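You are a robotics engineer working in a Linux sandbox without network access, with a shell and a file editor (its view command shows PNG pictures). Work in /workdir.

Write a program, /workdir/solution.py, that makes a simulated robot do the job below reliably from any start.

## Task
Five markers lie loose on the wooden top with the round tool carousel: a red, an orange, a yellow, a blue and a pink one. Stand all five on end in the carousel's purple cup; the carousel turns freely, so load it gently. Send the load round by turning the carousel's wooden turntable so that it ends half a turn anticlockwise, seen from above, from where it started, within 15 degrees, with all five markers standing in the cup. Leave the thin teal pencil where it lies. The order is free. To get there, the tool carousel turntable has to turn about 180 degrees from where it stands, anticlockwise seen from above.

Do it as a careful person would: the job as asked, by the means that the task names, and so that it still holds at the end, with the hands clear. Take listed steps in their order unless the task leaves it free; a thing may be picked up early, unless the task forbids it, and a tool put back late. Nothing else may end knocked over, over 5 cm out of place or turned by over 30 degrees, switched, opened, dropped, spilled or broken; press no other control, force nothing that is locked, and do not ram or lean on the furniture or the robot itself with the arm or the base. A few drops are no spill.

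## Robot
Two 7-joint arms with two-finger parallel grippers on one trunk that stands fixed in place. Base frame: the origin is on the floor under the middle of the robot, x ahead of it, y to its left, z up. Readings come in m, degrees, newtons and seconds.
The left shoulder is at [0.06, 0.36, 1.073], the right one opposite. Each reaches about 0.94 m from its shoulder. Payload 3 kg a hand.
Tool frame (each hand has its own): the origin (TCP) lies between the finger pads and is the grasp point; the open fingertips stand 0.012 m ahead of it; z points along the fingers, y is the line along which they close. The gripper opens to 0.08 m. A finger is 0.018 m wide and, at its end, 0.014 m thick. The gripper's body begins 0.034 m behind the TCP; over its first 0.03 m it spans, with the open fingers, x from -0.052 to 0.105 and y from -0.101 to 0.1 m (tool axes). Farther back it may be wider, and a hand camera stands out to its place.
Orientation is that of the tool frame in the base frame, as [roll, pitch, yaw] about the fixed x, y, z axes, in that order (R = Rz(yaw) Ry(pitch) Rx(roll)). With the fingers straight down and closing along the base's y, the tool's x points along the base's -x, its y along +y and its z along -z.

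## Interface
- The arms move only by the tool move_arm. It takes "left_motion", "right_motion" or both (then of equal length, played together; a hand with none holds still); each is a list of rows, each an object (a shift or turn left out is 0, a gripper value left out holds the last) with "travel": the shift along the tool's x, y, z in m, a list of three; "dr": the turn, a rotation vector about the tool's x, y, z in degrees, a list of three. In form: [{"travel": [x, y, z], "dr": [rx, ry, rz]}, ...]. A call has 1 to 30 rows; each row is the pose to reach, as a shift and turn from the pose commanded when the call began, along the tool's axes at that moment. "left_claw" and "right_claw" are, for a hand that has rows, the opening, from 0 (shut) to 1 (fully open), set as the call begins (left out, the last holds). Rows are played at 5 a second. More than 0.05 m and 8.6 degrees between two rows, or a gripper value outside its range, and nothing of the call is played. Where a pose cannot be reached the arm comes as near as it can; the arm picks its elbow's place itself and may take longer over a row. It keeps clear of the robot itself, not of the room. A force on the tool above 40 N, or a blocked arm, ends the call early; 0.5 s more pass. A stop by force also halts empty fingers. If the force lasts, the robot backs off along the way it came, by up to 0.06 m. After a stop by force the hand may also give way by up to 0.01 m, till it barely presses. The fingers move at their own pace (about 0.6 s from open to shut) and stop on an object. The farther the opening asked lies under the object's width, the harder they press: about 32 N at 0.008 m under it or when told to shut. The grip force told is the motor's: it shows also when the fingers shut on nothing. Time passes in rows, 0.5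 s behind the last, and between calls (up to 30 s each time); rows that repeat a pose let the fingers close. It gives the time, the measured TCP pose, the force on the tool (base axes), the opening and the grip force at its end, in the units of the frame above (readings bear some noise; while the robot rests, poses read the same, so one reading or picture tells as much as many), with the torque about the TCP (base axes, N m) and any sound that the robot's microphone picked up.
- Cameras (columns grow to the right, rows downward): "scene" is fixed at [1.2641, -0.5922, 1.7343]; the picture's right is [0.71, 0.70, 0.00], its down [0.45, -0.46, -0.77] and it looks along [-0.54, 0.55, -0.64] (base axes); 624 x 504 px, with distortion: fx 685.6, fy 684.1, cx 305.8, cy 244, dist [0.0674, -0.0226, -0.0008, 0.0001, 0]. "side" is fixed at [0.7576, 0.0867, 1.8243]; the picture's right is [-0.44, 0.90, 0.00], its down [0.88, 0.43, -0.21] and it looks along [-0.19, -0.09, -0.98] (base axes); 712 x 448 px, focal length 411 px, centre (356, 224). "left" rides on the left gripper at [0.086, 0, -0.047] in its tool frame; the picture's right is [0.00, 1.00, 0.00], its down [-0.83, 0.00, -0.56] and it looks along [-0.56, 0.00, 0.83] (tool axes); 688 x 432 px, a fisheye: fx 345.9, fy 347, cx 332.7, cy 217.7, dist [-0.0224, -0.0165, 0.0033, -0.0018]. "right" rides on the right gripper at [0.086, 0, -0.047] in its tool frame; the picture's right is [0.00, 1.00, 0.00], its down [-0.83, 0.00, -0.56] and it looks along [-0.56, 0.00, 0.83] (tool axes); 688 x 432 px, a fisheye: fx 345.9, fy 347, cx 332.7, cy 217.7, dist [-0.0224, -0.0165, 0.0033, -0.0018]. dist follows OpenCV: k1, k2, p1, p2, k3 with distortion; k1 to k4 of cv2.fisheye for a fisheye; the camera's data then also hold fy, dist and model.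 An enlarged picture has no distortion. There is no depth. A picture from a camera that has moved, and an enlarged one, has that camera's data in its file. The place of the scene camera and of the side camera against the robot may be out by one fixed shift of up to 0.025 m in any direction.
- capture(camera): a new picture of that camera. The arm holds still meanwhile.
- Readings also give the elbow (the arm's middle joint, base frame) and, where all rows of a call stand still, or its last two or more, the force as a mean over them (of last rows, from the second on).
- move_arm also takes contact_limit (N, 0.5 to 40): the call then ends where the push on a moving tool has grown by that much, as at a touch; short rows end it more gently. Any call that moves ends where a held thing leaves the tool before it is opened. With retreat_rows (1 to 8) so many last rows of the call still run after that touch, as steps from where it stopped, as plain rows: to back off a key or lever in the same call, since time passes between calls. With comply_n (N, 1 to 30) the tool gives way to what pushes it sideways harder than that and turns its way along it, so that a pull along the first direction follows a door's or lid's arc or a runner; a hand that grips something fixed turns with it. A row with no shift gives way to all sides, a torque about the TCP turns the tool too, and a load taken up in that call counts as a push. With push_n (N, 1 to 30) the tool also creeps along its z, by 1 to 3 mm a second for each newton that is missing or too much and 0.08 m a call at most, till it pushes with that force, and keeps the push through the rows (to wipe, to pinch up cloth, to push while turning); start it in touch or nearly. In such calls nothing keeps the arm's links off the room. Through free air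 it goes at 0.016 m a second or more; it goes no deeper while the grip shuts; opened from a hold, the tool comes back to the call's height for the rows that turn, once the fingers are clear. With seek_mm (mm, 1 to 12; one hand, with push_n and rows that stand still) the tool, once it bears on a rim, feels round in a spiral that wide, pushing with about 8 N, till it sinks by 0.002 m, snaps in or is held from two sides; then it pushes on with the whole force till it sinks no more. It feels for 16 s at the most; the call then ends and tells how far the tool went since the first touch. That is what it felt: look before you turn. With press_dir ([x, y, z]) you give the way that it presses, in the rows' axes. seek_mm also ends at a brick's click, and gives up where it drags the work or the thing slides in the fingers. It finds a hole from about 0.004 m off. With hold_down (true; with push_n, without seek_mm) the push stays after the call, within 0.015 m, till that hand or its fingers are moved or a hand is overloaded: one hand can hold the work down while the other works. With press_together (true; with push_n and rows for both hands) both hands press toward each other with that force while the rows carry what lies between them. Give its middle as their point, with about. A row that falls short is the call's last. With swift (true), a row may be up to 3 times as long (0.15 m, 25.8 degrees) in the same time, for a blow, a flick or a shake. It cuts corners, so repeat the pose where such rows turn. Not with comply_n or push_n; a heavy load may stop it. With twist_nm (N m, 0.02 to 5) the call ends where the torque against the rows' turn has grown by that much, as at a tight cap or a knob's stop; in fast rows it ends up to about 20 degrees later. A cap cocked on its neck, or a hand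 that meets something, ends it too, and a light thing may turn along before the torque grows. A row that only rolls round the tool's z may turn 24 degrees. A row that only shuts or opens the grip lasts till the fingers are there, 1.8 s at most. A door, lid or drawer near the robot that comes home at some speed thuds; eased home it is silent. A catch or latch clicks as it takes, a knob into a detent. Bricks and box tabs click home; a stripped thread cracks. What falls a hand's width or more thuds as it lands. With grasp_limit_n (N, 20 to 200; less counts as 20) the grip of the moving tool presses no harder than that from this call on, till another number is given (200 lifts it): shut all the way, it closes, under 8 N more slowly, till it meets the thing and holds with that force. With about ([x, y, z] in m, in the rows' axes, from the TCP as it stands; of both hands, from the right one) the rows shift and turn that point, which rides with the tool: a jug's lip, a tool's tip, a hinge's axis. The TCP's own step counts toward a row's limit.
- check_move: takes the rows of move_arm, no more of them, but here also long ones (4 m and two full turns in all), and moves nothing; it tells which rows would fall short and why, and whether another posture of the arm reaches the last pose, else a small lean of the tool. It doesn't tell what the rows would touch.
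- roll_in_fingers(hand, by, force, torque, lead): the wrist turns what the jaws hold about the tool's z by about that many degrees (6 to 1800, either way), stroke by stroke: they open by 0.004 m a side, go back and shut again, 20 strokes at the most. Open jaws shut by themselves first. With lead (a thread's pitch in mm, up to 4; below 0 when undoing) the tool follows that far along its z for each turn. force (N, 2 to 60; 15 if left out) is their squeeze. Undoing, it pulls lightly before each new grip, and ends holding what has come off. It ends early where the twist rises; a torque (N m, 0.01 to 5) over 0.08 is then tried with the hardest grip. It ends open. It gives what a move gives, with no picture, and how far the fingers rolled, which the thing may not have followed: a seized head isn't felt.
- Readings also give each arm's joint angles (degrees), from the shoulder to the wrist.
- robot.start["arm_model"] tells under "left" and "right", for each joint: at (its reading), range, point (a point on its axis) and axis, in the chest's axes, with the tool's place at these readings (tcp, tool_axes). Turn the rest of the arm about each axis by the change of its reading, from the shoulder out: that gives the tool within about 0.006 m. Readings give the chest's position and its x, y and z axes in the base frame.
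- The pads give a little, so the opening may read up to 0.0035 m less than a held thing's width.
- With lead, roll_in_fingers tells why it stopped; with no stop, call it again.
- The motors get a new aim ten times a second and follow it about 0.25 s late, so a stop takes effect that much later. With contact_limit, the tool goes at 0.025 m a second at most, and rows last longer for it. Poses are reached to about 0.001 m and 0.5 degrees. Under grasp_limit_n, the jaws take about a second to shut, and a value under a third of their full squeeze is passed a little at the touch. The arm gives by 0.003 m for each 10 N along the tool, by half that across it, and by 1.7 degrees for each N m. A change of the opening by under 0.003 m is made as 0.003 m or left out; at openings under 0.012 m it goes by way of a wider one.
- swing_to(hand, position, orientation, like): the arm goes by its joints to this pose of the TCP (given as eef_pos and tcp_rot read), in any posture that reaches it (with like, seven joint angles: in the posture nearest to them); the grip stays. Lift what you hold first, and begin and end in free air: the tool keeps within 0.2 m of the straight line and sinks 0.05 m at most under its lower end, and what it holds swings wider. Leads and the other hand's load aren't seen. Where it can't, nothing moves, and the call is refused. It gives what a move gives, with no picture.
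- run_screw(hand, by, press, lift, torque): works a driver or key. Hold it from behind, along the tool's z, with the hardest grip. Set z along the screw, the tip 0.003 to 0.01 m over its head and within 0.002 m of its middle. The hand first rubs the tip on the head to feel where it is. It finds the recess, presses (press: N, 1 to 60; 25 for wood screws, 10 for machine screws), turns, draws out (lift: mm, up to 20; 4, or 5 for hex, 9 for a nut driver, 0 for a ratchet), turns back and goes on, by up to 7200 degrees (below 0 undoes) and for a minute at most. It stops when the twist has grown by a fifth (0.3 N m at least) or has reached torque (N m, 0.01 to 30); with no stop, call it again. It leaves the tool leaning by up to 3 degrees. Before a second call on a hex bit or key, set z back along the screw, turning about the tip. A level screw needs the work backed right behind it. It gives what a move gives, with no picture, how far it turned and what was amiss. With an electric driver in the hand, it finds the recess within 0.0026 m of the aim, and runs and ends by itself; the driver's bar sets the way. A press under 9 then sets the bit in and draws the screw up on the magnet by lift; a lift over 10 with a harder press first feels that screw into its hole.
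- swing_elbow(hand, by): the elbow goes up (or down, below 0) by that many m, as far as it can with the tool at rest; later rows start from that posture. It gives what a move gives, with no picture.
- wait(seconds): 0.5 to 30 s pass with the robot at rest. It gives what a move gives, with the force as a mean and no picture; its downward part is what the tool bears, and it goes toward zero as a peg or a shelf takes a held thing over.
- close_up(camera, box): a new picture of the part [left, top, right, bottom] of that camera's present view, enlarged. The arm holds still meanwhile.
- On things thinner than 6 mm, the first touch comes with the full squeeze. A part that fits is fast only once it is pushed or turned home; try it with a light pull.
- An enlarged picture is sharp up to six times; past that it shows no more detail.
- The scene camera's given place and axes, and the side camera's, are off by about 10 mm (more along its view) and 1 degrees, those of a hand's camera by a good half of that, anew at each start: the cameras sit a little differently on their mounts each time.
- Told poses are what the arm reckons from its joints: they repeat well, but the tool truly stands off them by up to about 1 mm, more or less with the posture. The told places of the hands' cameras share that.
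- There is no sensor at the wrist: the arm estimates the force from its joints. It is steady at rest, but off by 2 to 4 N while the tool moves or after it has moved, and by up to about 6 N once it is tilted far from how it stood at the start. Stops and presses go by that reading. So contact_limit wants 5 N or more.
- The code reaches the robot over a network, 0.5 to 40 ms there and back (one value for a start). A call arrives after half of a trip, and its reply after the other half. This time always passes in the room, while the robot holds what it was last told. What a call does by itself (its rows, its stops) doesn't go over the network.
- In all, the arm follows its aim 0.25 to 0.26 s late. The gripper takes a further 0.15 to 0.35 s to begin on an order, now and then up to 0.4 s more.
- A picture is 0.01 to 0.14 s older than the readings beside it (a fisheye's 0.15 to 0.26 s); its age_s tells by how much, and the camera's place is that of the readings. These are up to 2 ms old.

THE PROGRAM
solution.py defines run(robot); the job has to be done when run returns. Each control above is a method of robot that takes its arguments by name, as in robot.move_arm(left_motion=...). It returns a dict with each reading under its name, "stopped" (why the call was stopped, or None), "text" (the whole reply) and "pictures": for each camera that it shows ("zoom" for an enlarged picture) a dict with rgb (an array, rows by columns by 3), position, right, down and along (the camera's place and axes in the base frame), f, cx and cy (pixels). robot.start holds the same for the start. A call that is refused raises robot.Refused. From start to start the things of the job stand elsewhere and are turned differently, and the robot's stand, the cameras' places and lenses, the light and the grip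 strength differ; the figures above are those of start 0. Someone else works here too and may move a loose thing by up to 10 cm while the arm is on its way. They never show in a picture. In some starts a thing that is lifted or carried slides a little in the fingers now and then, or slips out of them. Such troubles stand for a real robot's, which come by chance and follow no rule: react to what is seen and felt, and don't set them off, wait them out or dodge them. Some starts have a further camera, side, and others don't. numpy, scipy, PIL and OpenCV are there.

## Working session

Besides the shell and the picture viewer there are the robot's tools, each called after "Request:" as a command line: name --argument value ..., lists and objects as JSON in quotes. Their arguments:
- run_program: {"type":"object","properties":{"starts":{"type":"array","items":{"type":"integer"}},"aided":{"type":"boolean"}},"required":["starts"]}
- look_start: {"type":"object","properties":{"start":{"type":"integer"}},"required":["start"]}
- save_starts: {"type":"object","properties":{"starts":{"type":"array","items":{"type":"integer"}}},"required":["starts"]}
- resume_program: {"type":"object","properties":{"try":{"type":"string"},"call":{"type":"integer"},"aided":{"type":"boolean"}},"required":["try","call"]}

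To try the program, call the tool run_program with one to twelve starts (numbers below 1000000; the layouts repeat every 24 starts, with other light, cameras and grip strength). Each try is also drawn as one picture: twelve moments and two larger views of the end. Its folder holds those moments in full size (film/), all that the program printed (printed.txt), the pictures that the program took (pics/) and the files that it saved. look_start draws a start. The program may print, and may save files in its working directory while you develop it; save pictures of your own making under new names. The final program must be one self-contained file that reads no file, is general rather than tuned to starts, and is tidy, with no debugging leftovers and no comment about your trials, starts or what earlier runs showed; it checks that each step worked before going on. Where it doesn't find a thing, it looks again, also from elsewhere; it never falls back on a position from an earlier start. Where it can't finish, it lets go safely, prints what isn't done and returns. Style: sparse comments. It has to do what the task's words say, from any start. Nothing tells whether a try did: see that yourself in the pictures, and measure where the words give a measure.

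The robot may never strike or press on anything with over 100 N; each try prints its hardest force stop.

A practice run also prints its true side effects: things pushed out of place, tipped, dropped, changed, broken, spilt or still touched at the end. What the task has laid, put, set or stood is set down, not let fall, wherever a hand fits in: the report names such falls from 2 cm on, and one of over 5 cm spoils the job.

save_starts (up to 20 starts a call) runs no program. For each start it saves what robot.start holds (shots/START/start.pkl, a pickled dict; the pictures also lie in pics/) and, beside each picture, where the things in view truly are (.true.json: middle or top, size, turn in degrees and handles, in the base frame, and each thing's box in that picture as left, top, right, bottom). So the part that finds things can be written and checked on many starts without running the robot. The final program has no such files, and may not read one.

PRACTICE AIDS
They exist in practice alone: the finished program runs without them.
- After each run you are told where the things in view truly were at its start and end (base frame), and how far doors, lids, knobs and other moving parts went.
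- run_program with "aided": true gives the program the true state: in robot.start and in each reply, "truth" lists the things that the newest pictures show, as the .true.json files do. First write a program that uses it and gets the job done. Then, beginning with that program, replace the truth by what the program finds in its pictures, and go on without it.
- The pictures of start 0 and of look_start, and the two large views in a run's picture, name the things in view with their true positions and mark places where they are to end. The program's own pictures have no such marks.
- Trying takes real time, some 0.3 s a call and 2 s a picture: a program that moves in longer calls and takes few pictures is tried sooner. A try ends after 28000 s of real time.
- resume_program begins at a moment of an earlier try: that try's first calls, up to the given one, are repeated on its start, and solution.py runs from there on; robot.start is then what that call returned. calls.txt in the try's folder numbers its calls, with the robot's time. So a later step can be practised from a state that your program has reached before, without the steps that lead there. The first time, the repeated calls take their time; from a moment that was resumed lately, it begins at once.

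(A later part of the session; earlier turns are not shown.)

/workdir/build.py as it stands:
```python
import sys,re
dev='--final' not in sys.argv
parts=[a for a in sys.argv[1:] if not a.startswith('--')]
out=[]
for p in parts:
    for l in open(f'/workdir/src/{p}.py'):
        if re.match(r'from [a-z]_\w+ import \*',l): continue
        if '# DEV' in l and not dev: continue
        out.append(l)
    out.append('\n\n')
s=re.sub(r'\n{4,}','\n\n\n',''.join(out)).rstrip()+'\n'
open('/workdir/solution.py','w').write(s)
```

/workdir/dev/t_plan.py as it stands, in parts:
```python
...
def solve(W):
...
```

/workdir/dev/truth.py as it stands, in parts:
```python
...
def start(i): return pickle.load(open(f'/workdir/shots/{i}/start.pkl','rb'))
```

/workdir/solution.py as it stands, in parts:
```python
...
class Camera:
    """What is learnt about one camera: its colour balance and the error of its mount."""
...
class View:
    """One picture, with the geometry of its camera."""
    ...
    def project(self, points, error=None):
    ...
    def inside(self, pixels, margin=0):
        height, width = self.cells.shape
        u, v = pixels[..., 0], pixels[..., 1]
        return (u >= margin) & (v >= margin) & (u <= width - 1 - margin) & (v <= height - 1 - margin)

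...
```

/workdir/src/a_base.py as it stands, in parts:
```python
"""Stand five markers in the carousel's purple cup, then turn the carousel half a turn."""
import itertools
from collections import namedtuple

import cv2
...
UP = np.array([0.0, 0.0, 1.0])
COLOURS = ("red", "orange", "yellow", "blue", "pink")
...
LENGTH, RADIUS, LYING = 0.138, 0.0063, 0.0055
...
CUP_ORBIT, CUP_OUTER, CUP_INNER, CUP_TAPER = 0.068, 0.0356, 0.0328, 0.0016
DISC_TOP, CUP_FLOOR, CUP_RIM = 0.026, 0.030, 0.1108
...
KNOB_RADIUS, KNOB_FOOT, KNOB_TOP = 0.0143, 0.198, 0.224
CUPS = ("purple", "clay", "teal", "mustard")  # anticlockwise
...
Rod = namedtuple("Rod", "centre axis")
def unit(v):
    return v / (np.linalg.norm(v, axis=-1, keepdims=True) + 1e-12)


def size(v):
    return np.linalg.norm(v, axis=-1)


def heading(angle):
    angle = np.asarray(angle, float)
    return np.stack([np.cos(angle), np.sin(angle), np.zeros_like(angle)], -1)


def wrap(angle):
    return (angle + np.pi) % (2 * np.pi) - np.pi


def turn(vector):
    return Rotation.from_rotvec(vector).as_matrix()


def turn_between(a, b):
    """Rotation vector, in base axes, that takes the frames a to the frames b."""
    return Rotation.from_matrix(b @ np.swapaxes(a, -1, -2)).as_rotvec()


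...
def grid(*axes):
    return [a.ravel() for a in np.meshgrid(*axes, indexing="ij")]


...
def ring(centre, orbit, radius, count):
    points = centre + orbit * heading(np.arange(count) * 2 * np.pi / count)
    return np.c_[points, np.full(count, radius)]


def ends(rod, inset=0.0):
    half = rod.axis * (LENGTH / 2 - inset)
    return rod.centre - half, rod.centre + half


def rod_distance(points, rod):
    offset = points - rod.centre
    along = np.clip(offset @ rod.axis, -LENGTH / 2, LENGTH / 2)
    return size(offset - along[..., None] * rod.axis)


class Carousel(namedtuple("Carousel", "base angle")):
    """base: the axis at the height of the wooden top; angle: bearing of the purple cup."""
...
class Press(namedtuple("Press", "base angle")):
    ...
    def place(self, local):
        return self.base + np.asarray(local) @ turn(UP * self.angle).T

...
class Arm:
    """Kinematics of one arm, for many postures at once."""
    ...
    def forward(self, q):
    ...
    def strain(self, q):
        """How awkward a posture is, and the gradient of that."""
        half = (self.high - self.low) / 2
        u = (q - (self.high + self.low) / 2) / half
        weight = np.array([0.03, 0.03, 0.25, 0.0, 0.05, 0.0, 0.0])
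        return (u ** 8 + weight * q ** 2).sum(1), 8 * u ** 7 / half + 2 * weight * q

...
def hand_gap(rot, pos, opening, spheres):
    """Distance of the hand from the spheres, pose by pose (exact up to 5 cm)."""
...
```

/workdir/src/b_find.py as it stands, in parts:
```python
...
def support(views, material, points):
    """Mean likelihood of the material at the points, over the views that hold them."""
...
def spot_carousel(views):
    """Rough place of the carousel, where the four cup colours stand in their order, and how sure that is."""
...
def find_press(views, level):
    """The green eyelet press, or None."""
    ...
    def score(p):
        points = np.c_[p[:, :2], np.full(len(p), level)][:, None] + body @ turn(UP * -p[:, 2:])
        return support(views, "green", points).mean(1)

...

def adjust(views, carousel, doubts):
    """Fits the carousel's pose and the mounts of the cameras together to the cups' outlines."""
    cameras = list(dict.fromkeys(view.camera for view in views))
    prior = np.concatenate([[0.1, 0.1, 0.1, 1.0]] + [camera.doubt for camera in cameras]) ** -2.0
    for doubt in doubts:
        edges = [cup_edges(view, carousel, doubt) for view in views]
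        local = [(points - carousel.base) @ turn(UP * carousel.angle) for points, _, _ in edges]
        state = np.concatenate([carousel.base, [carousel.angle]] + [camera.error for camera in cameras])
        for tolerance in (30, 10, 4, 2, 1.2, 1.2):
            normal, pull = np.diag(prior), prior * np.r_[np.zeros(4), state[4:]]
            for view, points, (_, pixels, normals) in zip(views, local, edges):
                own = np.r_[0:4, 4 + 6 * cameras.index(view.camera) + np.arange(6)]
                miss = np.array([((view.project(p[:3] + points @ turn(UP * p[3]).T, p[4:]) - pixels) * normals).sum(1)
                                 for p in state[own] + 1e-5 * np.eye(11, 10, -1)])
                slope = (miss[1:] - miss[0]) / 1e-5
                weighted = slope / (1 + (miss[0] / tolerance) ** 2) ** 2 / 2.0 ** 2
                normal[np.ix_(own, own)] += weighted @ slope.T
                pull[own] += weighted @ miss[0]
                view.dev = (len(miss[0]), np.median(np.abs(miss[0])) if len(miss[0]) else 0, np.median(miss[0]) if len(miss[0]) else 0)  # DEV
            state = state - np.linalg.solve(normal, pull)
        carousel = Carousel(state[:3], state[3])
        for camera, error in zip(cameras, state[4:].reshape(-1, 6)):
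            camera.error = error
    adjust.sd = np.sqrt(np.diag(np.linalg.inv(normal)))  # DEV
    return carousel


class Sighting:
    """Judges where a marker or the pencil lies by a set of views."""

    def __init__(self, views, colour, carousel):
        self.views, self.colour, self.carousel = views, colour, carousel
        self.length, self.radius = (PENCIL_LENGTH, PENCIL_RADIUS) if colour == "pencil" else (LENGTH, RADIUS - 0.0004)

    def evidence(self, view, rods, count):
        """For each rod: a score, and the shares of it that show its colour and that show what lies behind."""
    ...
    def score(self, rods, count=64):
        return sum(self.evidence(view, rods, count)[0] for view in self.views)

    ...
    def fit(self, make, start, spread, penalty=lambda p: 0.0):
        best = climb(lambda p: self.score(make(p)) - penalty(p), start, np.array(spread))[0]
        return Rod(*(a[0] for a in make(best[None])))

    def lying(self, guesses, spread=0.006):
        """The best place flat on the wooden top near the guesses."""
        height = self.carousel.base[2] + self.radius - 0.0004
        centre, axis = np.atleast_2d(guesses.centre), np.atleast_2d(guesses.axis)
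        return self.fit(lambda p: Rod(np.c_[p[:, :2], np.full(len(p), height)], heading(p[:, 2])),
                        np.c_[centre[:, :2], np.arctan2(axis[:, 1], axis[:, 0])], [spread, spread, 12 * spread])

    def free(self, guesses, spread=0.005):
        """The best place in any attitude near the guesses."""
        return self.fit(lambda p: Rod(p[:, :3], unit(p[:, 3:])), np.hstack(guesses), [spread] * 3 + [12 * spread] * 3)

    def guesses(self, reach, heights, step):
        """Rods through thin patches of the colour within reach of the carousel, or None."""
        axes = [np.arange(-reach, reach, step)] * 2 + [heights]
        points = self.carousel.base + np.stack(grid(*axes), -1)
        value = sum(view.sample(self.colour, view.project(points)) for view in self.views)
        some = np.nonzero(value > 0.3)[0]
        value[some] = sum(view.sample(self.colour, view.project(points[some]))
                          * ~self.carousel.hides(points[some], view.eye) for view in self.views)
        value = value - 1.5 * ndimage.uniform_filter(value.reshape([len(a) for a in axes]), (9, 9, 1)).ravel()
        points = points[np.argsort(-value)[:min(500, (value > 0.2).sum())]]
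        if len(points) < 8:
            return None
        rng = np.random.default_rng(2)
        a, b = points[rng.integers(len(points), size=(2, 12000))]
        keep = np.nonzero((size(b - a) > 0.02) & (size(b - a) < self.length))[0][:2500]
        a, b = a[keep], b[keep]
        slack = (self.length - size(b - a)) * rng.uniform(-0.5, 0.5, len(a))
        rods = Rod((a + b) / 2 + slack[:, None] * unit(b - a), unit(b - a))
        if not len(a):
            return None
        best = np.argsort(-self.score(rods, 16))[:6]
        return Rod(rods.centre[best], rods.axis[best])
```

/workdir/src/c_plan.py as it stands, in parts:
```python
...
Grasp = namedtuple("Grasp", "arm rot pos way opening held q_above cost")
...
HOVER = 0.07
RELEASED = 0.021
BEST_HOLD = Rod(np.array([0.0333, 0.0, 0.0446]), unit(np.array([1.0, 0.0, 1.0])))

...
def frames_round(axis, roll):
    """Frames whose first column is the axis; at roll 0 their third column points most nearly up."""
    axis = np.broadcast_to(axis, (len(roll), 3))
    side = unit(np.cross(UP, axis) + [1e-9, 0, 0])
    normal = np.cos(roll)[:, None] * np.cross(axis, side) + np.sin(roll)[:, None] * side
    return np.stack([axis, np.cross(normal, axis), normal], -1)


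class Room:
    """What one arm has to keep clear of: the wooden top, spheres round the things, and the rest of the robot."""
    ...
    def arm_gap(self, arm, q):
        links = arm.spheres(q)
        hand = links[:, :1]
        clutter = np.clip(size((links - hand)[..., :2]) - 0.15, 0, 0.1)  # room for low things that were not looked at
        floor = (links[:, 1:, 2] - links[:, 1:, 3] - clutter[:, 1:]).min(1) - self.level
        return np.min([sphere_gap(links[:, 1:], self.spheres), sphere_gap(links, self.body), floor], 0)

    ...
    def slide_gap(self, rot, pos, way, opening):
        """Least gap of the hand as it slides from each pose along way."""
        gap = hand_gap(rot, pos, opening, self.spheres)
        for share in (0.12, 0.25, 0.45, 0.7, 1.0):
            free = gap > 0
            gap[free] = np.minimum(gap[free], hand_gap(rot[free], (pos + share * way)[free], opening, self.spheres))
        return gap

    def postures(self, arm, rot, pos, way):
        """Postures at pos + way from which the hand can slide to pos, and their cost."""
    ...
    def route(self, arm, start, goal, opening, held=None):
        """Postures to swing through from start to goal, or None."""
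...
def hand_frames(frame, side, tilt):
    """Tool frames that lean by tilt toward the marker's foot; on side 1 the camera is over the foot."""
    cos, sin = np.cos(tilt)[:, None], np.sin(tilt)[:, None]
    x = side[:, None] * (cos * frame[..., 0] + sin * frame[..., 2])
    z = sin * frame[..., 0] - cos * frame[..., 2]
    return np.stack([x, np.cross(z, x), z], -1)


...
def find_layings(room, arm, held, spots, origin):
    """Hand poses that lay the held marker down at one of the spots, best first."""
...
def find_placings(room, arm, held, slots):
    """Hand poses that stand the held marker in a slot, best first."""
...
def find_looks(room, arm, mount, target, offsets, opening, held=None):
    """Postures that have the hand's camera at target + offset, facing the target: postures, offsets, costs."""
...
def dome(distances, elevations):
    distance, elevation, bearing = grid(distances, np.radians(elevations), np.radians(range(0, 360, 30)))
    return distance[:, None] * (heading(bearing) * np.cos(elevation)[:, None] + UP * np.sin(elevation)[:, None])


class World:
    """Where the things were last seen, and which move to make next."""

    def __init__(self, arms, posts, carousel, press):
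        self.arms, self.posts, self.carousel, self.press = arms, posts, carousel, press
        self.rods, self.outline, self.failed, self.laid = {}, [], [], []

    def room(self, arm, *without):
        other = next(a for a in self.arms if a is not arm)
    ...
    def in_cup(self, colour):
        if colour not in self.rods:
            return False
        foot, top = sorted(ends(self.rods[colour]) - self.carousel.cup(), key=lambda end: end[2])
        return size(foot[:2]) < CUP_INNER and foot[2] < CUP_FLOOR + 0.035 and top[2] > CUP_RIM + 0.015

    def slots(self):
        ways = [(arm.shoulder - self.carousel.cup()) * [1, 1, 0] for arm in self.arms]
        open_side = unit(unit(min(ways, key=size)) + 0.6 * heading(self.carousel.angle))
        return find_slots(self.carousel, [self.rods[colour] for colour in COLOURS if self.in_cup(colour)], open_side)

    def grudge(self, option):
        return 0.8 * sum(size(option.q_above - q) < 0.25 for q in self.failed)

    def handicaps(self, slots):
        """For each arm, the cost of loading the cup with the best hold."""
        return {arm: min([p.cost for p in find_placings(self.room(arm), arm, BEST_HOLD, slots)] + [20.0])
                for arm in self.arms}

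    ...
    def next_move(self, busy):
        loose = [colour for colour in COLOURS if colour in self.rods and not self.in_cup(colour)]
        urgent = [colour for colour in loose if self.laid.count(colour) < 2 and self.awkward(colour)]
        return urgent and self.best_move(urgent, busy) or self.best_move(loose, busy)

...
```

```bash
cd /workdir && export OMP_NUM_THREADS=1 OPENBLAS_NUM_THREADS=1 && python3 - <<'EOF'
p='src/a_base.py'; s=open(p).read()
s=s.replace("import itertools\n","import itertools\nimport time\n")
s=s.replace('''def rod_distance(''','''def moved(rod, rot, pos):
    return Rod(pos + rot @ rod.centre, rot @ rod.axis)


def like(rod, other):
    """The same rod, pointing the way of the other."""
    return Rod(rod.centre, rod.axis * (1 if rod.axis @ other.axis >= 0 else -1))


def apart(rod, other):
    """How far the ends of two rods are from each other."""
    return size(np.subtract(ends(like(rod, other)), ends(other))).max()


def rod_distance(''')
open(p,'w').write(s)

p='src/b_find.py'; s=open(p).read()
s=s.replace('''def adjust(views, carousel, doubts):
    """Fits the carousel's pose and the mounts of the cameras together to the cups' outlines."""
    cameras = list(dict.fromkeys(view.camera for view in views))
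    prior = np.concatenate([[0.1, 0.1, 0.1, 1.0]] + [camera.doubt for camera in cameras]) ** -2.0
''','''def adjust(views, carousel, doubts, only_angle=False):
    """Fits the carousel's pose and the mounts of the cameras together to the cups' outlines."""
    cameras = list(dict.fromkeys(view.camera for view in views))
    prior = np.concatenate([[0.1, 0.1, 0.1, 1.0]] + [camera.doubt for camera in cameras]) ** -2.0
    free = np.s_[3:4] if only_angle else np.s_[:]
''').replace("state = state - np.linalg.solve(normal, pull)","state[free] -= np.linalg.solve(normal[free, free], pull[free])")
s=s.replace('''class Sighting:''','''def follow_turn(views, carousel):
    """The carousel at the angle that the views show, or None where they don't show it."""
    angles = carousel.angle + np.radians(np.arange(-180, 180, 3))
    walls = np.vstack([ring(UP * height, CUP_OUTER - 0.006, 0, 8)[:, :3] for height in (0.06, CUP_RIM)])
    match = sum(support(views, cup, carousel.base + walls + CUP_ORBIT * heading(angles + index * np.pi / 2)[:, None]).mean(1)
                for index, cup in enumerate(CUPS)) / 4
    if match.max() < 0.12:
        return None
    return adjust(views, Carousel(carousel.base, angles[match.argmax()]), [0.008, 0.003, 0.002], only_angle=True)


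class Sighting:''')
s=s.replace('''    def free(self, guesses''','''    def standing(self, guesses=None):
        """The best place with the foot on the floor of the purple cup."""
        floor, depth = self.carousel.cup() + UP * (CUP_FLOOR + 0.001), CUP_RIM - CUP_FLOOR

        def make(p):
            axis = unit(np.c_[p[:, 2:] - p[:, :2], np.full(len(p), depth)])
            return Rod(floor + np.c_[p[:, :2], np.zeros(len(p))] + axis * LENGTH / 2, axis)

        def through_wall(p):
            return 100 * np.maximum(0, size(p.reshape(-1, 2, 2)) - CUP_INNER + RADIUS - 0.001).sum(1)

        rng = np.random.default_rng(3)
        radius = (CUP_INNER - RADIUS) * rng.random((2000, 2, 1)) ** [[0.5], [0.15]]
        draws = (radius * heading(rng.uniform(0, 2 * np.pi, (2000, 2)))[..., :2]).reshape(-1, 4)
        return self.fit(make, draws[np.argsort(-self.score(make(draws), 24))[:8]], [0.003] * 4, through_wall)

    def held(self, rot, pos, held, spread):
        """The best place between the fingers, in the tool frame; the marker may have slid or tipped."""
        normal = np.cross([0, 1, 0], held.axis)
        grip = held.centre - (held.centre @ held.axis) * held.axis

        def make(p):
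            axis = unit(held.axis * np.cos(p[:, 2:3]) + normal * np.sin(p[:, 2:3]) + p[:, 4:] * [0, 1, 0])
            centre = grip + normal * p[:, 1:2] + p[:, 3:4] * [0, 1, 0] + axis * (held.centre @ held.axis + p[:, :1])
            return Rod(pos + centre @ rot.T, axis @ rot.T)

        scale = np.array([0.02, 0.004, 0.3, 0.002, 0.02])
        draws = np.random.default_rng(4).normal(size=(800, 5)) * scale * spread * np.linspace(0, 1, 800)[:, None]
        penalty = lambda p: 0.05 * size(p / scale)
        rod = self.fit(make, draws[np.argsort(penalty(draws) - self.score(make(draws), 24))[:8]],
                       [0.003, 0.001, 0.03, 0.001, 0.008], penalty)
        return rod

    def confirms(self, rod):
        colour, behind = self.shares(rod)
        return colour.max() > 0.2 and colour.sum() > 0.7 * behind.sum()

    def free(self, guesses''')
s=s.replace('''    def guesses(self, reach, heights, step):
        """Rods through thin patches of the colour within reach of the carousel, or None."""
        axes = [np.arange(-reach, reach, step)] * 2 + [heights]
        points = self.carousel.base + np.stack(grid(*axes), -1)
''','''    def guesses(self, middle, reach, heights, step=0.004):
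        """Rods through thin patches of the colour within reach of the middle, or None."""
        axes = [np.arange(-reach, reach, step)] * 2 + [heights]
        points = np.r_[middle[:2], self.carousel.base[2]] + np.stack(grid(*axes), -1)
''')
open(p,'w').write(s)

p='src/c_plan.py'; s=open(p).read()
s=s.replace('''class World:''','''def find_stroke(room, arm, carousel, angle):
    """The best grip on the carousel's knob for turning it by the angle, and how far that grip gets."""
    tilt, bearing = grid(np.radians([0, 25, 45, 60, 72]), np.radians(range(0, 360, 8)))
    rot = hand_frames(frames_round(heading(bearing), 0 * tilt), np.ones_like(tilt), tilt)
    pos = np.tile(carousel.base + UP * (KNOB_FOOT + KNOB_TOP) / 2, (len(tilt), 1))
    way = -0.06 * rot[..., 2]
    above, cost = room.postures(arm, rot, pos, way)
    q, going = arm.solve(rot, pos, above)
    going &= np.isfinite(cost) & (room.slide_gap(rot, pos, way, KNOB_OPENING) > 0.003)
    got = np.zeros(len(tilt))
    for done in np.linspace(0, angle, int(abs(angle) / 0.13) + 2)[1:]:
        now = turn(UP * done) @ rot
        after, good = arm.solve(now, pos, q, 6)
        going &= good & (np.abs(after - q).max(1) < 0.4) & (after[:, 3] > np.radians(42)) & (arm.strain(after)[0] < 1.2)
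        going &= (room.arm_gap(arm, after) > 0.015) & (hand_gap(now, pos, KNOB_OPENING, room.spheres) > 0.003)
        q, got = after, np.where(going, done, got)
    cost = np.where(got != 0, 0.3 * cost + 0.3 * tilt + 3 * (1 - got / angle), np.inf)
    return [(Grasp(arm, rot[i], pos[i], way[i], KNOB_OPENING, None, above[i], cost[i]), got[i])
            for i in np.argsort(cost)[:min(8, np.isfinite(cost).sum())]]


class World:''').replace("RELEASED = 0.021\n","RELEASED, KNOB_OPENING = 0.021, 0.05\n")
open(p,'w').write(s)
EOF
cat > src/d_hands.py <<'EOF'
from c_plan import *  # DEV
from b_find import *  # DEV


class Hands:
    """Moves the two arms and keeps the latest readings."""

    def __init__(self, robot):
        self.robot, self.state = robot, robot.start
        self.arms = [Arm(name, robot.start) for name in ("right", "left")]
        self.aims = {arm: self.pose(arm) for arm in self.arms}

    def read(self, arm, what):
        return self.state[f"{arm.name}_{what}"]

    def joints(self, arm):
        return np.radians(self.read(arm, "joint angles"))

    def width(self, arm):
        return self.read(arm, "gripper_width")

    def pose(self, arm):
        rot = Rotation.from_euler("xyz", self.read(arm, "tcp_rot"), degrees=True).as_matrix()
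        return rot, np.array(self.read(arm, "eef_pos"))

    def note(self, arm, reply, rot, pos):
        """Keeps the readings and tells whether the hand got to the pose."""
        self.state = reply
        now, tcp = self.pose(arm)
        there = not reply["stopped"] and size(tcp - pos) < 0.004 and size(turn_between(now, rot)) < 0.04
        if not there: print(f"   !! {arm.name[0]} t={reply['t']} stop={reply['stopped']} err={(1000 * (tcp - pos)).round(1)} {np.degrees(size(turn_between(now, rot))):.1f} F={self.read(arm, 'force')} w={self.width(arm)}")  # DEV
        self.aims[arm] = (rot, pos) if there else (now, tcp)
        return there

    def swing(self, arm, q):
        rot, pos = (a[0] for a in arm.forward(q[None])[:2])
        angles = Rotation.from_matrix(rot).as_euler("xyz", degrees=True)
        try:
            reply = self.robot.swing_to(hand=arm.name, position=pos.tolist(), orientation=angles.tolist(),
                                        like=np.degrees(q).tolist())
        except self.robot.Refused as error:  # DEV
            print("   !! refused", error, np.degrees(q).round(), self.read(arm, "joint angles"))  # DEV
            return False  # DEV
        except self.robot.Refused:
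            return False
        there = self.note(arm, reply, rot, pos)
        if np.abs(self.joints(arm) - q).max() > 0.3: print("   !! posture", np.degrees(self.joints(arm) - q).round())  # DEV
        return there

    def glide(self, arm, rot, pos, step=0.02, **options):
        """Moves the hand straight to a pose, easing in and out."""
        rot0, pos0 = self.aims[arm]
        travel, spin = (pos - pos0) @ rot0, np.degrees(turn_between(rot0, rot)) @ rot0
        count = int(min(29, max(size(travel) / step, size(spin) / 5))) + 1
        shares = (1 - np.cos(np.arange(1, count + 1) * np.pi / count)) / 2
        rows = [{"travel": (travel * s).tolist(), "dr": (spin * s).tolist()} for s in shares]
        return self.note(arm, self.robot.move_arm(**{f"{arm.name}_motion": rows}, **options), rot, pos)

    def shift(self, arm, way, **options):
        rot, pos = self.aims[arm]
        return self.glide(arm, rot, pos + way, **options)

    def grip(self, arm, opening, force=200):
        self.state = self.robot.move_arm(**{f"{arm.name}_motion": [{}] * 4, f"{arm.name}_claw": opening / 0.08},
                                         grasp_limit_n=force)
        return self.width(arm)

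    def holds(self, arm):
        return 0.006 < self.width(arm) < 0.018


class Eyes:
    """Takes pictures."""

    def __init__(self, robot, hands):
        self.robot = robot
        pictures = robot.start["pictures"]
        self.cameras = {name: Camera(name, picture) for name, picture in pictures.items()}
        self.latest = {name: View(self.cameras[name], picture) for name, picture in pictures.items()}
        self.fixed = [name for name, camera in self.cameras.items() if not camera.on_hand]
        self.mounts = {}
        for arm in hands.arms:
            (rot, pos), view = hands.pose(arm), self.latest[arm.name]
            self.mounts[arm] = rot.T @ view.axes[:, [2, 0, 1]], (view.eye - pos) @ rot

    def look(self, name):
        if self.cameras[name].on_hand:
            time.sleep(0.3)  # its pictures lag behind the readings
        reply = self.robot.capture(camera=name)
        self.truth = reply.get("truth", [])  # DEV
        self.latest[name] = View(self.cameras[name], reply["pictures"][name])
        return self.latest[name]

    def zoom(self, names, target, radius):
        """Enlarged views round the target, from those of these cameras that have it in sight."""
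        views = []
        for view in (self.latest[name] for name in names):
            pixel, half = view.project(target), view.picture["f"] * radius / size(view.eye - target)
            if view.inside(pixel, 5):
                box = np.clip([pixel - half, pixel + half], 0, view.cells.shape[::-1])
                reply = self.robot.close_up(camera=view.camera.name, box=box.astype(int).ravel().tolist())
                self.truth = reply.get("truth", [])  # DEV
                views.append(View(view.camera, reply["pictures"]["zoom"]))
        return views
EOF
cat > src/e_job.py <<'EOF'
from d_hands import *  # DEV


class Stuck(Exception):
    pass


class Job:
    def __init__(self, robot):
        self.hands = Hands(robot)
        self.eyes = Eyes(robot, self.hands)
        self.arms = self.hands.arms
        self.world, self.busy, self.goal = None, None, None

    def dev(self, what, rod=None):  # DEV
        import pickle  # DEV
        text = ""  # DEV
        ms = [t for t in self.eyes.truth if t["name"] == "marker"]  # DEV
        if rod is not None and ms:  # DEV
            t = min(ms, key=lambda t: size(t["centre"] - rod.centre))  # DEV
            text = f"err {(1000 * (rod.centre - t['centre'])).round()} lean {np.degrees(np.arccos(abs(rod.axis[2]))):.0f} true {t['size']} {t['tilt']} {t['yaw']} yaw {np.degrees(np.arctan2(rod.axis[1], rod.axis[0])):.0f}"  # DEV
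        print(f"[{self.hands.state['t']:.0f}]", what, text)  # DEV
        self.log = getattr(self, "log", []) + [(self.hands.state["t"], what, self.world and dict(self.world.rods), self.world and tuple(self.world.carousel), {n: c.error for n, c in self.eyes.cameras.items()})]  # DEV
        pickle.dump([(t, w, r and {k: tuple(v) for k, v in r.items()}, c, e) for t, w, r, c, e in self.log], open("log.pkl", "wb"))  # DEV

    # Moving about

    def go(self, arm, q, colour=None, held=None):
        """Swings the arm to the posture by a clear way; the other arm first goes back to its post."""
        if self.busy not in (None, arm):
            self.park()
        self.busy = arm
        room = self.world.room(arm, *([colour] if held else []))
        path = room.route(arm, self.hands.joints(arm), q, self.hands.width(arm), held)
        if path is None: self.dev("!! no route")  # DEV
        return path is not None and all(self.hands.swing(arm, step) for step in path)

    def park(self):
        arm = self.busy
        if arm is None:
            return
        for _ in range(3):
            if self.go(arm, self.world.posts[arm]):
                self.busy = None
                self.eyes.look(arm.name)
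                return
            self.hands.shift(arm, 0.06 * UP + 0.03 * unit(arm.shoulder - self.hands.pose(arm)[1]), contact_limit=10)
        raise Stuck(f"the {arm.name} arm finds no way back")

    def look_from(self, arm, target, offsets, liking=lambda q, offsets: 0.0):
        """A view of the target from one of the offsets, or None."""
        room = self.world.room(arm)
        q, offsets, cost = find_looks(room, arm, self.eyes.mounts[arm], target, offsets, self.hands.width(arm))
        if len(q):
            for index in np.argsort(cost + 0.4 * size(q - self.hands.joints(arm)) - liking(q, offsets))[:3]:
                if self.go(arm, q[index]):
                    return self.eyes.look(arm.name)
        return None

    def onlookers(self):
        return self.eyes.fixed + [arm.name for arm in self.arms if arm is not self.busy]

    # Finding things

    def take_posts(self, target):
        """Raises both hands to the sides, with their cameras on the target."""
        posts = {}
        for arm in self.arms:
            eye = arm.shoulder + [0.32, 0.06 * np.sign(arm.shoulder[1]), 0.29]
            nothing = np.full((1, 4), -9.0)
            q, _, cost = find_looks(Room(0.0, nothing, nothing), arm, self.eyes.mounts[arm], target, (eye - target)[None], 0.08)
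            for index in np.argsort(cost + 0.3 * size(q - self.hands.joints(arm)))[:3]:
                if self.hands.swing(arm, q[index]):
                    break
            posts[arm] = self.hands.joints(arm)
        return posts

    def survey(self):
        views = list(self.eyes.latest.values())
        for arm in self.arms:
            self.hands.shift(arm, np.array([-0.06, 0, 0.1]))
        for target in ([0.64, 0, 0.88], [0.85, 0.3, 0.88], [0.85, -0.3, 0.88], [0.4, 0, 0.8]):
            posts = self.take_posts(np.array(target))
            views += [self.eyes.look(name) for name in self.eyes.cameras]
            carousel, sureness = spot_carousel(views)
            if sureness > 0.22:
                break
        else:
            raise Stuck("the carousel is not in sight")
        carousel = adjust(views, carousel, [0.045, 0.02, 0.008])
        self.world = World(self.arms, posts, carousel, find_press(views, carousel.base[2]))
        for arm in self.arms:
            views += self.calibration_views(arm)
        self.park()
        carousel = adjust(views, carousel, [0.012, 0.004, 0.002])
        self.world.carousel, self.world.press = carousel, find_press(views, carousel.base[2])
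        self.goal = carousel.angle + np.pi
        print(carousel.base.round(4), self.world.press, round(sureness, 2), {n: (1000 * c.error[:3]).round(1).tolist() for n, c in self.eyes.cameras.items()})  # DEV
        views = views[len(self.eyes.cameras):] + self.eyes.zoom(self.eyes.fixed, carousel.base + 0.25 * heading(carousel.angle + np.pi / 2), 0.33)
        for colour in (*COLOURS, "pencil"):
            self.search_top(colour, views)
        self.world.outline = [np.array(ends(rod)) for rod in self.world.rods.values()]
        if self.world.press:
            self.world.outline.append(self.world.press.base[None])

    def calibration_views(self, arm):
        """Views of the carousel with the hand turned so differently that its camera's place shows."""
        taken, views = [self.hands.pose(arm)[0]], []

        def novelty(q, offsets):
            frames = np.concatenate([np.broadcast_to(taken, (len(q), len(taken), 3, 3)), arm.forward(q)[0][:, None]], 1)
            spread = frames - frames.mean(1, keepdims=True)
            info = np.einsum("nkji,nkjl->nil", spread, spread) + 0.05 * np.eye(3)
            nearest = size(frames[:, :-1] - frames[:, -1:]).sum(-1).min(1)
            return 0.8 * np.log(np.linalg.det(info)) + np.minimum(nearest, 1.2) - 3 * size(offsets)

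        for distances in ([0.33], [0.27, 0.33], [0.22, 0.28]):
            view = self.look_from(arm, self.world.carousel.base + UP * 0.07, dome(distances, [42, 58, 74]), novelty)
            if view:
                taken.append(self.hands.pose(arm)[0])
                views.append(view)
        return views

    def search_top(self, colour, views, near=None):
        """Looks for the thing lying on the wooden top, everywhere or near an earlier place."""
        sight = Sighting(views, colour, self.world.carousel)
        if near is None:
            guesses = sight.guesses(self.world.carousel.base, 0.62, [LYING])
        else:
            guesses = sight.guesses(near.centre, 0.2, [LYING], 0.003) or near
            guesses = Rod(*map(np.vstack, zip(guesses, near)))
        rod = guesses and sight.lying(guesses)
        if rod and sight.confirms(rod):
            self.world.rods[colour] = rod
            if near is None or apart(rod, near) > 0.004: self.dev(f"{colour} on top {rod.centre.round(3)} {sight.shares(rod).max(1).round(2)} moved {near and round(1000 * apart(rod, near))}", rod)  # DEV
            return True
        self.dev(f"!! {colour} not on top {rod and rod.centre.round(3)} {rod and sight.shares(rod).round(2).tolist()}")  # DEV
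        return False

    def check_top(self, view):
        """Follows the lying markers that a near view shows; one that is gone counts as lost."""
        for colour in COLOURS:
            rod = self.world.rods.get(colour)
            if rod and self.world.lies(colour) and size(view.eye - rod.centre) < 0.33:
                if Sighting([view], colour, self.world.carousel).shares(rod).sum() > 0.4:
                    if not self.search_top(colour, [view], rod):
                        del self.world.rods[colour]

    def check_angle(self, views):
        old = self.world.carousel
        new = follow_turn(views, old)
        if new:
            spin = turn(UP * (new.angle - old.angle))
            for colour in filter(self.world.in_cup, COLOURS):
                self.world.rods[colour] = moved(self.world.rods[colour], spin, old.base - spin @ old.base)
            self.world.carousel = new
        if not new or abs(new.angle - old.angle) > 0.02: self.dev(f"angle {new and np.degrees(new.angle - old.angle).round(1)}")  # DEV
        return new is not None

    def check_cup(self, arm):
        """Looks into the purple cup and finds the markers that stand in it."""
        cup = self.world.carousel.cup()
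        views = [self.eyes.look(arm.name)] if arm is self.busy else []
        view = self.look_from(arm, cup + UP * 0.09, dome([0.17, 0.21, 0.26], [60, 72, 84]), lambda q, offsets: 4 * unit(offsets)[:, 2] - 5 * size(offsets))
        views += ([view] if view else []) + self.eyes.zoom(self.onlookers(), cup + UP * 0.09, 0.15)
        self.check_angle(views)
        for colour in COLOURS:
            if colour not in self.world.rods or self.world.in_cup(colour):
                sight = Sighting(views, colour, self.world.carousel)
                old = self.world.rods.pop(colour, None)
                rod = sight.standing()
                if sight.confirms(rod):
                    self.world.rods[colour] = rod
                self.dev(f"  {colour} in cup {sight.confirms(rod)} {(100 * sight.shares(rod)).astype(int).tolist()} moved {old and round(1000 * apart(rod, old))}", rod)  # DEV

    def search(self, colour):
        """Looks for a lost marker, from ever more places."""
        self.park()
        base = self.world.carousel.base
        views = [self.eyes.look(name) for name in self.eyes.cameras]
        for attempt in range(5):
            self.check_angle(views)
            if self.search_top(colour, views):
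                return
            if attempt == 0:
                self.check_cup(min(self.arms, key=lambda arm: size(arm.shoulder - self.world.carousel.cup())))
                if colour in self.world.rods:
                    return
            sight = Sighting(views, colour, self.world.carousel)
            guesses = sight.guesses(base, 0.22, np.arange(0.005, 0.175, 0.006), 0.005)
            rod = guesses and sight.free(guesses)
            if rod and sight.confirms(rod) and (sight.shares(rod)[0] > 0.2).sum() > 1:
                self.world.rods[colour] = rod
                self.dev(f"{colour} elsewhere {(rod.centre - base).round(3)} {sight.shares(rod).round(2)}", rod)  # DEV
                return
            target = base + 0.17 * heading(attempt * np.pi / 2)
            view = self.look_from(min(self.arms, key=lambda arm: size(arm.shoulder - target)), target, dome([0.35], [55, 70, 85]))
            views += [view] if view else []

    # Handling markers

    def pick(self, colour, grasp):
        """Takes the marker and lifts it; gives its place in the tool frame, or None."""
        arm, hands, world = grasp.arm, self.hands, self.world
        planned = world.rods[colour]
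        if not self.go(arm, grasp.q_above):
            world.failed.append(grasp.q_above)
            return None
        hands.grip(arm, grasp.opening)
        self.check_top(self.eyes.look(arm.name))
        if colour not in world.rods or apart(world.rods[colour], planned) > 0.012:
            return None
        rod = like(world.rods[colour], planned)
        self.dev(f"hover {1000 * apart(rod, planned):.1f}", rod)  # DEV
        spin = turn(np.cross(planned.axis, rod.axis))
        rot, pos = spin @ grasp.rot, rod.centre + spin @ (grasp.pos - planned.centre)
        if world.room(arm, colour).slide_gap(rot[None], pos[None], grasp.way[None], grasp.opening)[0] < 0.001:
            self.dev("!! blocked")  # DEV
            return None
        if hands.glide(arm, rot, pos + 0.2 * grasp.way):
            hands.glide(arm, rot, pos, contact_limit=8)
        self.dev(f"down {(1000 * (hands.pose(arm)[1] - pos)).round(1)} F={hands.read(arm, 'force')}")  # DEV
        held = None
        if size(hands.pose(arm)[1] - pos) < 0.004:
            hands.grip(arm, 0.0)
            if hands.holds(arm):
                held = grasp.held
                if world.lies(colour) and self.search_top(colour, [self.eyes.look(arm.name)], moved(held, rot, pos)):
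                    rot, pos = hands.pose(arm)
                    held = like(moved(world.rods[colour], rot.T, -pos @ rot), held)
                    self.dev(f"held {(1000 * (held.centre - grasp.held.centre)).round(1)} {held.axis.round(2)} w={hands.width(arm)} F={hands.read(arm, 'force')}", world.rods[colour])  # DEV
                    held = Rod(held.centre * [1, 0, 1], unit(held.axis * [1, 0, 1]))
            else:
                self.dev(f"!! missed w={hands.width(arm)}")  # DEV
                hands.grip(arm, grasp.opening)
        hands.shift(arm, grasp.way)
        if held is None:
            world.failed.append(grasp.q_above)
            self.check_top(self.eyes.look(arm.name))
            return None
        return held

    def check_hold(self, arm, colour, held):
        rot, pos = self.hands.pose(arm)
        expected = moved(held, rot, pos)
        views = [self.eyes.look(arm.name)] + self.eyes.zoom(self.onlookers(), expected.centre, 0.13)
        sight = Sighting(views, colour, self.world.carousel)
        rod = sight.held(rot, pos, held, 1.0)
        self.dev(f"hold moved {1000 * apart(rod, expected):.1f} {(100 * sight.shares(rod)).astype(int).tolist()} w={self.hands.width(arm)}", rod)  # DEV
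        if not sight.confirms(rod):
            return held
        rod = moved(rod, rot.T, -pos @ rot)
        return Rod(rod.centre * [1, 0, 1], unit(rod.axis * [1, 0, 1]))

    def set_down(self, arm, colour, held, find):
        """Carries the marker to one of the placings that find(held) offers and lets it go there.

        Gives the hold if the marker is still in the hand, else None.
        """
        hands, world, checked = self.hands, self.world, None
        for _ in range(7):
            if not hands.holds(arm):
                break
            now = hands.joints(arm)
            options = find(held)
            if not options:
                return held
            placing = min(options, key=lambda p: p.cost + world.grudge(p) + (0.08 if checked is None else 0.6) * size(p.q_above - now))
            self.dev(f"place {placing.cost:.1f} {(1000 * (placing.rod.centre - world.carousel.cup())).round()} of {len(options)}")  # DEV
            if not self.go(arm, placing.q_above, colour, held):
                world.failed.append(placing.q_above)
                continue
            if checked is None or size(placing.q_above - checked) > 0.5:
                checked, before = placing.q_above, held
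                held = self.check_hold(arm, colour, held)
                if apart(held, before) > 0.0025 or not hands.holds(arm):
                    continue
            hands.glide(arm, placing.rot, placing.pos, contact_limit=8)
            if hands.holds(arm) and size(hands.pose(arm)[1] - placing.pos) < 0.007:
                hands.grip(arm, RELEASED)
                world.rods[colour] = placing.rod
                if not world.lies(colour):
                    hands.shift(arm, -0.03 * placing.rot[:, 2], step=0.007)
                hands.shift(arm, UP * HOVER)
                return None
            if not hands.holds(arm):
                hands.grip(arm, RELEASED)
            hands.glide(arm, placing.rot, placing.pos + placing.way)
            world.failed.append(placing.q_above)
            checked = None
        if hands.holds(arm):
            return held
        self.dev("!! slipped")  # DEV
        del world.rods[colour]
        return None

    def move_marker(self, move):
        colour, arm, world = move.colour, move.grasp.arm, self.world
        self.dev(f"== {colour} {arm.name} {'B' if move.grasp.held.axis[0] > 0 else 'A'}{np.degrees(np.arcsin(move.grasp.held.axis[2])):.0f} direct={move.direct} open={move.grasp.opening:.3f} cost={move.cost:.1f}")  # DEV
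        held = self.pick(colour, move.grasp)
        if held is None:
            return
        origin, slots = moved(held, *self.hands.pose(arm)), world.slots()
        if move.direct:
            held = self.set_down(arm, colour, held, lambda hold: find_placings(world.room(arm, colour), arm, hold, slots))
            if held is None:
                if world.in_cup(colour):
                    self.check_cup(arm)
                return
        spots = world.spots(colour, world.handicaps(slots))
        home = np.r_[move.grasp.pos + move.grasp.rot @ move.grasp.held.centre, move.grasp.rot @ move.grasp.held.axis, 3.0]
        spots = np.vstack([spots, home]) if world.lies(colour) else spots
        world.laid.append(colour)
        if self.set_down(arm, colour, held, lambda hold: find_layings(world.room(arm, colour), arm, hold, spots, origin)):
            raise Stuck(f"there is no place to put the {colour} marker down")
        self.check_top(self.eyes.look(arm.name))

    def load(self):
        world, given_up = self.world, set()
        for _ in range(30):
            for colour in COLOURS:
                if colour not in world.rods and colour not in given_up:
                    self.search(colour)
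                    if colour not in world.rods:
                        given_up.add(colour)
            move = None if all(map(world.in_cup, COLOURS)) else world.next_move(self.busy)
            if move is None:
                return
            self.move_marker(move)

    # Turning

    def stroke(self, grasp, angle):
        arm, hands, world = grasp.arm, self.hands, self.world
        if not self.go(arm, grasp.q_above):
            return False
        hands.grip(arm, grasp.opening)
        if hands.glide(arm, grasp.rot, grasp.pos, contact_limit=8) and hands.grip(arm, 0.0, 20) > KNOB_RADIUS:
            done = 0.0
            for part in np.linspace(0, angle, int(abs(angle) / 1.7) + 2)[1:]:
                there = hands.glide(arm, turn(UP * part) @ grasp.rot, grasp.pos)
                done += wrap(turn_between(turn(UP * done) @ grasp.rot, hands.pose(arm)[0])[2])
                self.dev(f"turned {np.degrees(done):.1f} F={hands.read(arm, 'force')} w={hands.width(arm)}")  # DEV
                if not there:
                    break
            world.turn_by(done)
        hands.grip(arm, grasp.opening)
        hands.shift(arm, -0.06 * hands.pose(arm)[0][:, 2])
        return True

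    def send_round(self):
        world = self.world
        for _ in range(10):
            angle = self.goal - world.carousel.angle
            if abs(angle) < np.radians(4):
                return
            options = [(grasp.cost + world.grudge(grasp) + 0.2 * (arm is not self.busy), grasp, got) for arm in self.arms
                       for grasp, got in find_stroke(world.room(arm), arm, world.carousel, angle)]
            if not options:
                return
            _, grasp, got = min(options, key=lambda option: option[0])
            self.dev(f"== stroke {grasp.arm.name} {np.degrees(got):.0f} of {np.degrees(angle):.0f} z={grasp.rot[:, 2].round(2)}")  # DEV
            before = world.carousel.angle
            if self.stroke(grasp, got):
                self.check_angle([self.eyes.look(grasp.arm.name)] + self.eyes.zoom(self.onlookers(), world.carousel.base + UP * 0.07, 0.16))
            if abs(world.carousel.angle - before) < 0.3 * abs(got):
                world.failed.append(grasp.q_above)

    def undone(self):
        if self.goal is None:
            return ["the markers are not in the cup and the carousel is not turned"]
        faults = [f"the {colour} marker does not stand in the cup" for colour in COLOURS if not self.world.in_cup(colour)]
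        short = np.degrees(self.goal - self.world.carousel.angle)
        return faults + [f"the carousel is {short:.0f} degrees short of half a turn"] * int(abs(short) > 10)

    def work(self):
        self.survey()
        for _ in range(2):
            self.load()
            self.send_round()
            self.check_cup(self.busy or self.arms[0])
            if not self.undone():
                break
        self.park()


def run(robot):
    job = Job(robot)
    try:
        job.work()
    except Stuck as trouble:
        print(f"Stopped: {trouble}")
    print("Not done: " + "; ".join(job.undone()) if job.undone() else "Done.")
EOF
python3 - <<'EOF'
p='/workdir/src/c_plan.py'; s=open(p).read()
s=s.replace('''    def slots(self):''','''    def lies(self, colour):
        return max(end[2] for end in ends(self.rods[colour])) < self.carousel.base[2] + LYING + 0.004

    def turn_by(self, angle):
        base, spin = self.carousel.base, turn(UP * angle)
        for colour in list(filter(self.in_cup, COLOURS)):
            self.rods[colour] = moved(self.rods[colour], spin, base - spin @ base)
        self.carousel = Carousel(base, self.carousel.angle + angle)

    def slots(self):''')
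open(p,'w').write(s)
p='/workdir/src/e_job.py'; s=open(p).read()
s=s.replace('''            spin = turn(UP * (new.angle - old.angle))
            for colour in filter(self.world.in_cup, COLOURS):
                self.world.rods[colour] = moved(self.world.rods[colour], spin, old.base - spin @ old.base)
            self.world.carousel = new
''','''            self.world.turn_by(new.angle - old.angle)
''')
open(p,'w').write(s)
EOF
cat > mk.sh <<'EOF'
#!/bin/sh
cd /workdir && python3 build.py a_base b_view b_find c_plan d_hands e_job "$@" && python3 -c "import ast;ast.parse(open('solution.py').read())" && wc -l solution.py
EOF
chmod +x mk.sh; ./mk.sh; python3 -m pyflakes solution.py 2>&1 | head; cd dev; python3 -c "
from t_plan import *
for i in (0,2,10,11,22):
    W=world(i)
    for a in W.arms:
        t=time.time(); o=find_stroke(W.room(a),a,W.carousel,np.pi); print(i,a.name,[(round(g.cost,2),round(np.degrees(got)),g.rot[:,2].round(2)) for g,got in o[:2]],time.time()-t)
"
```

```text
1517 solution.py
python3.13: No module named pyflakes
0 right [(np.float64(0.0), 180, array([-0., -0., -1.])), (np.float64(0.0), 180, array([-0., -0., -1.]))] 1.29691743850708
0 left [(np.float64(0.0), 180, array([ 0.,  0., -1.])), (np.float64(0.0), 180, array([ 0.,  0., -1.]))] 1.1260340213775635
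2 right [(np.float64(0.0), 180, array([-0., -0., -1.])), (np.float64(0.0), 180, array([-0., -0., -1.]))] 1.1011912822723389
2 left [(np.float64(0.0), 180, array([ 0.,  0., -1.])), (np.float64(0.0), 180, array([ 0.,  0., -1.]))] 1.052109956741333
10 right [(np.float64(0.02), 180, array([-0., -0., -1.])), (np.float64(0.02), 180, array([-0., -0., -1.]))] 0.9921903610229492
10 left [(np.float64(0.01), 180, array([ 0.,  0., -1.])), (np.float64(0.01), 180, array([ 0.,  0., -1.]))] 1.1896684169769287
11 right [(np.float64(2.27), 65, array([ 0.79, -0.35, -0.5 ])), (np.float64(2.38), 58, array([ 0.68, -0.19, -0.71]))] 1.3722333908081055
11 left [] 1.3755741119384766
22 right [(np.float64(1.94), 79, array([ 0.6 , -0.37, -0.71])), (np.float64(1.95), 86, array([ 0.66, -0.56, -0.5 ]))] 1.313798189163208
22 left [(np.float64(2.61), 50, array([ 0.66, -0.56, -0.5 ])), (np.float64(2.66), 43, array([ 0.73, -0.46, -0.5 ]))] 1.272521734237671
```

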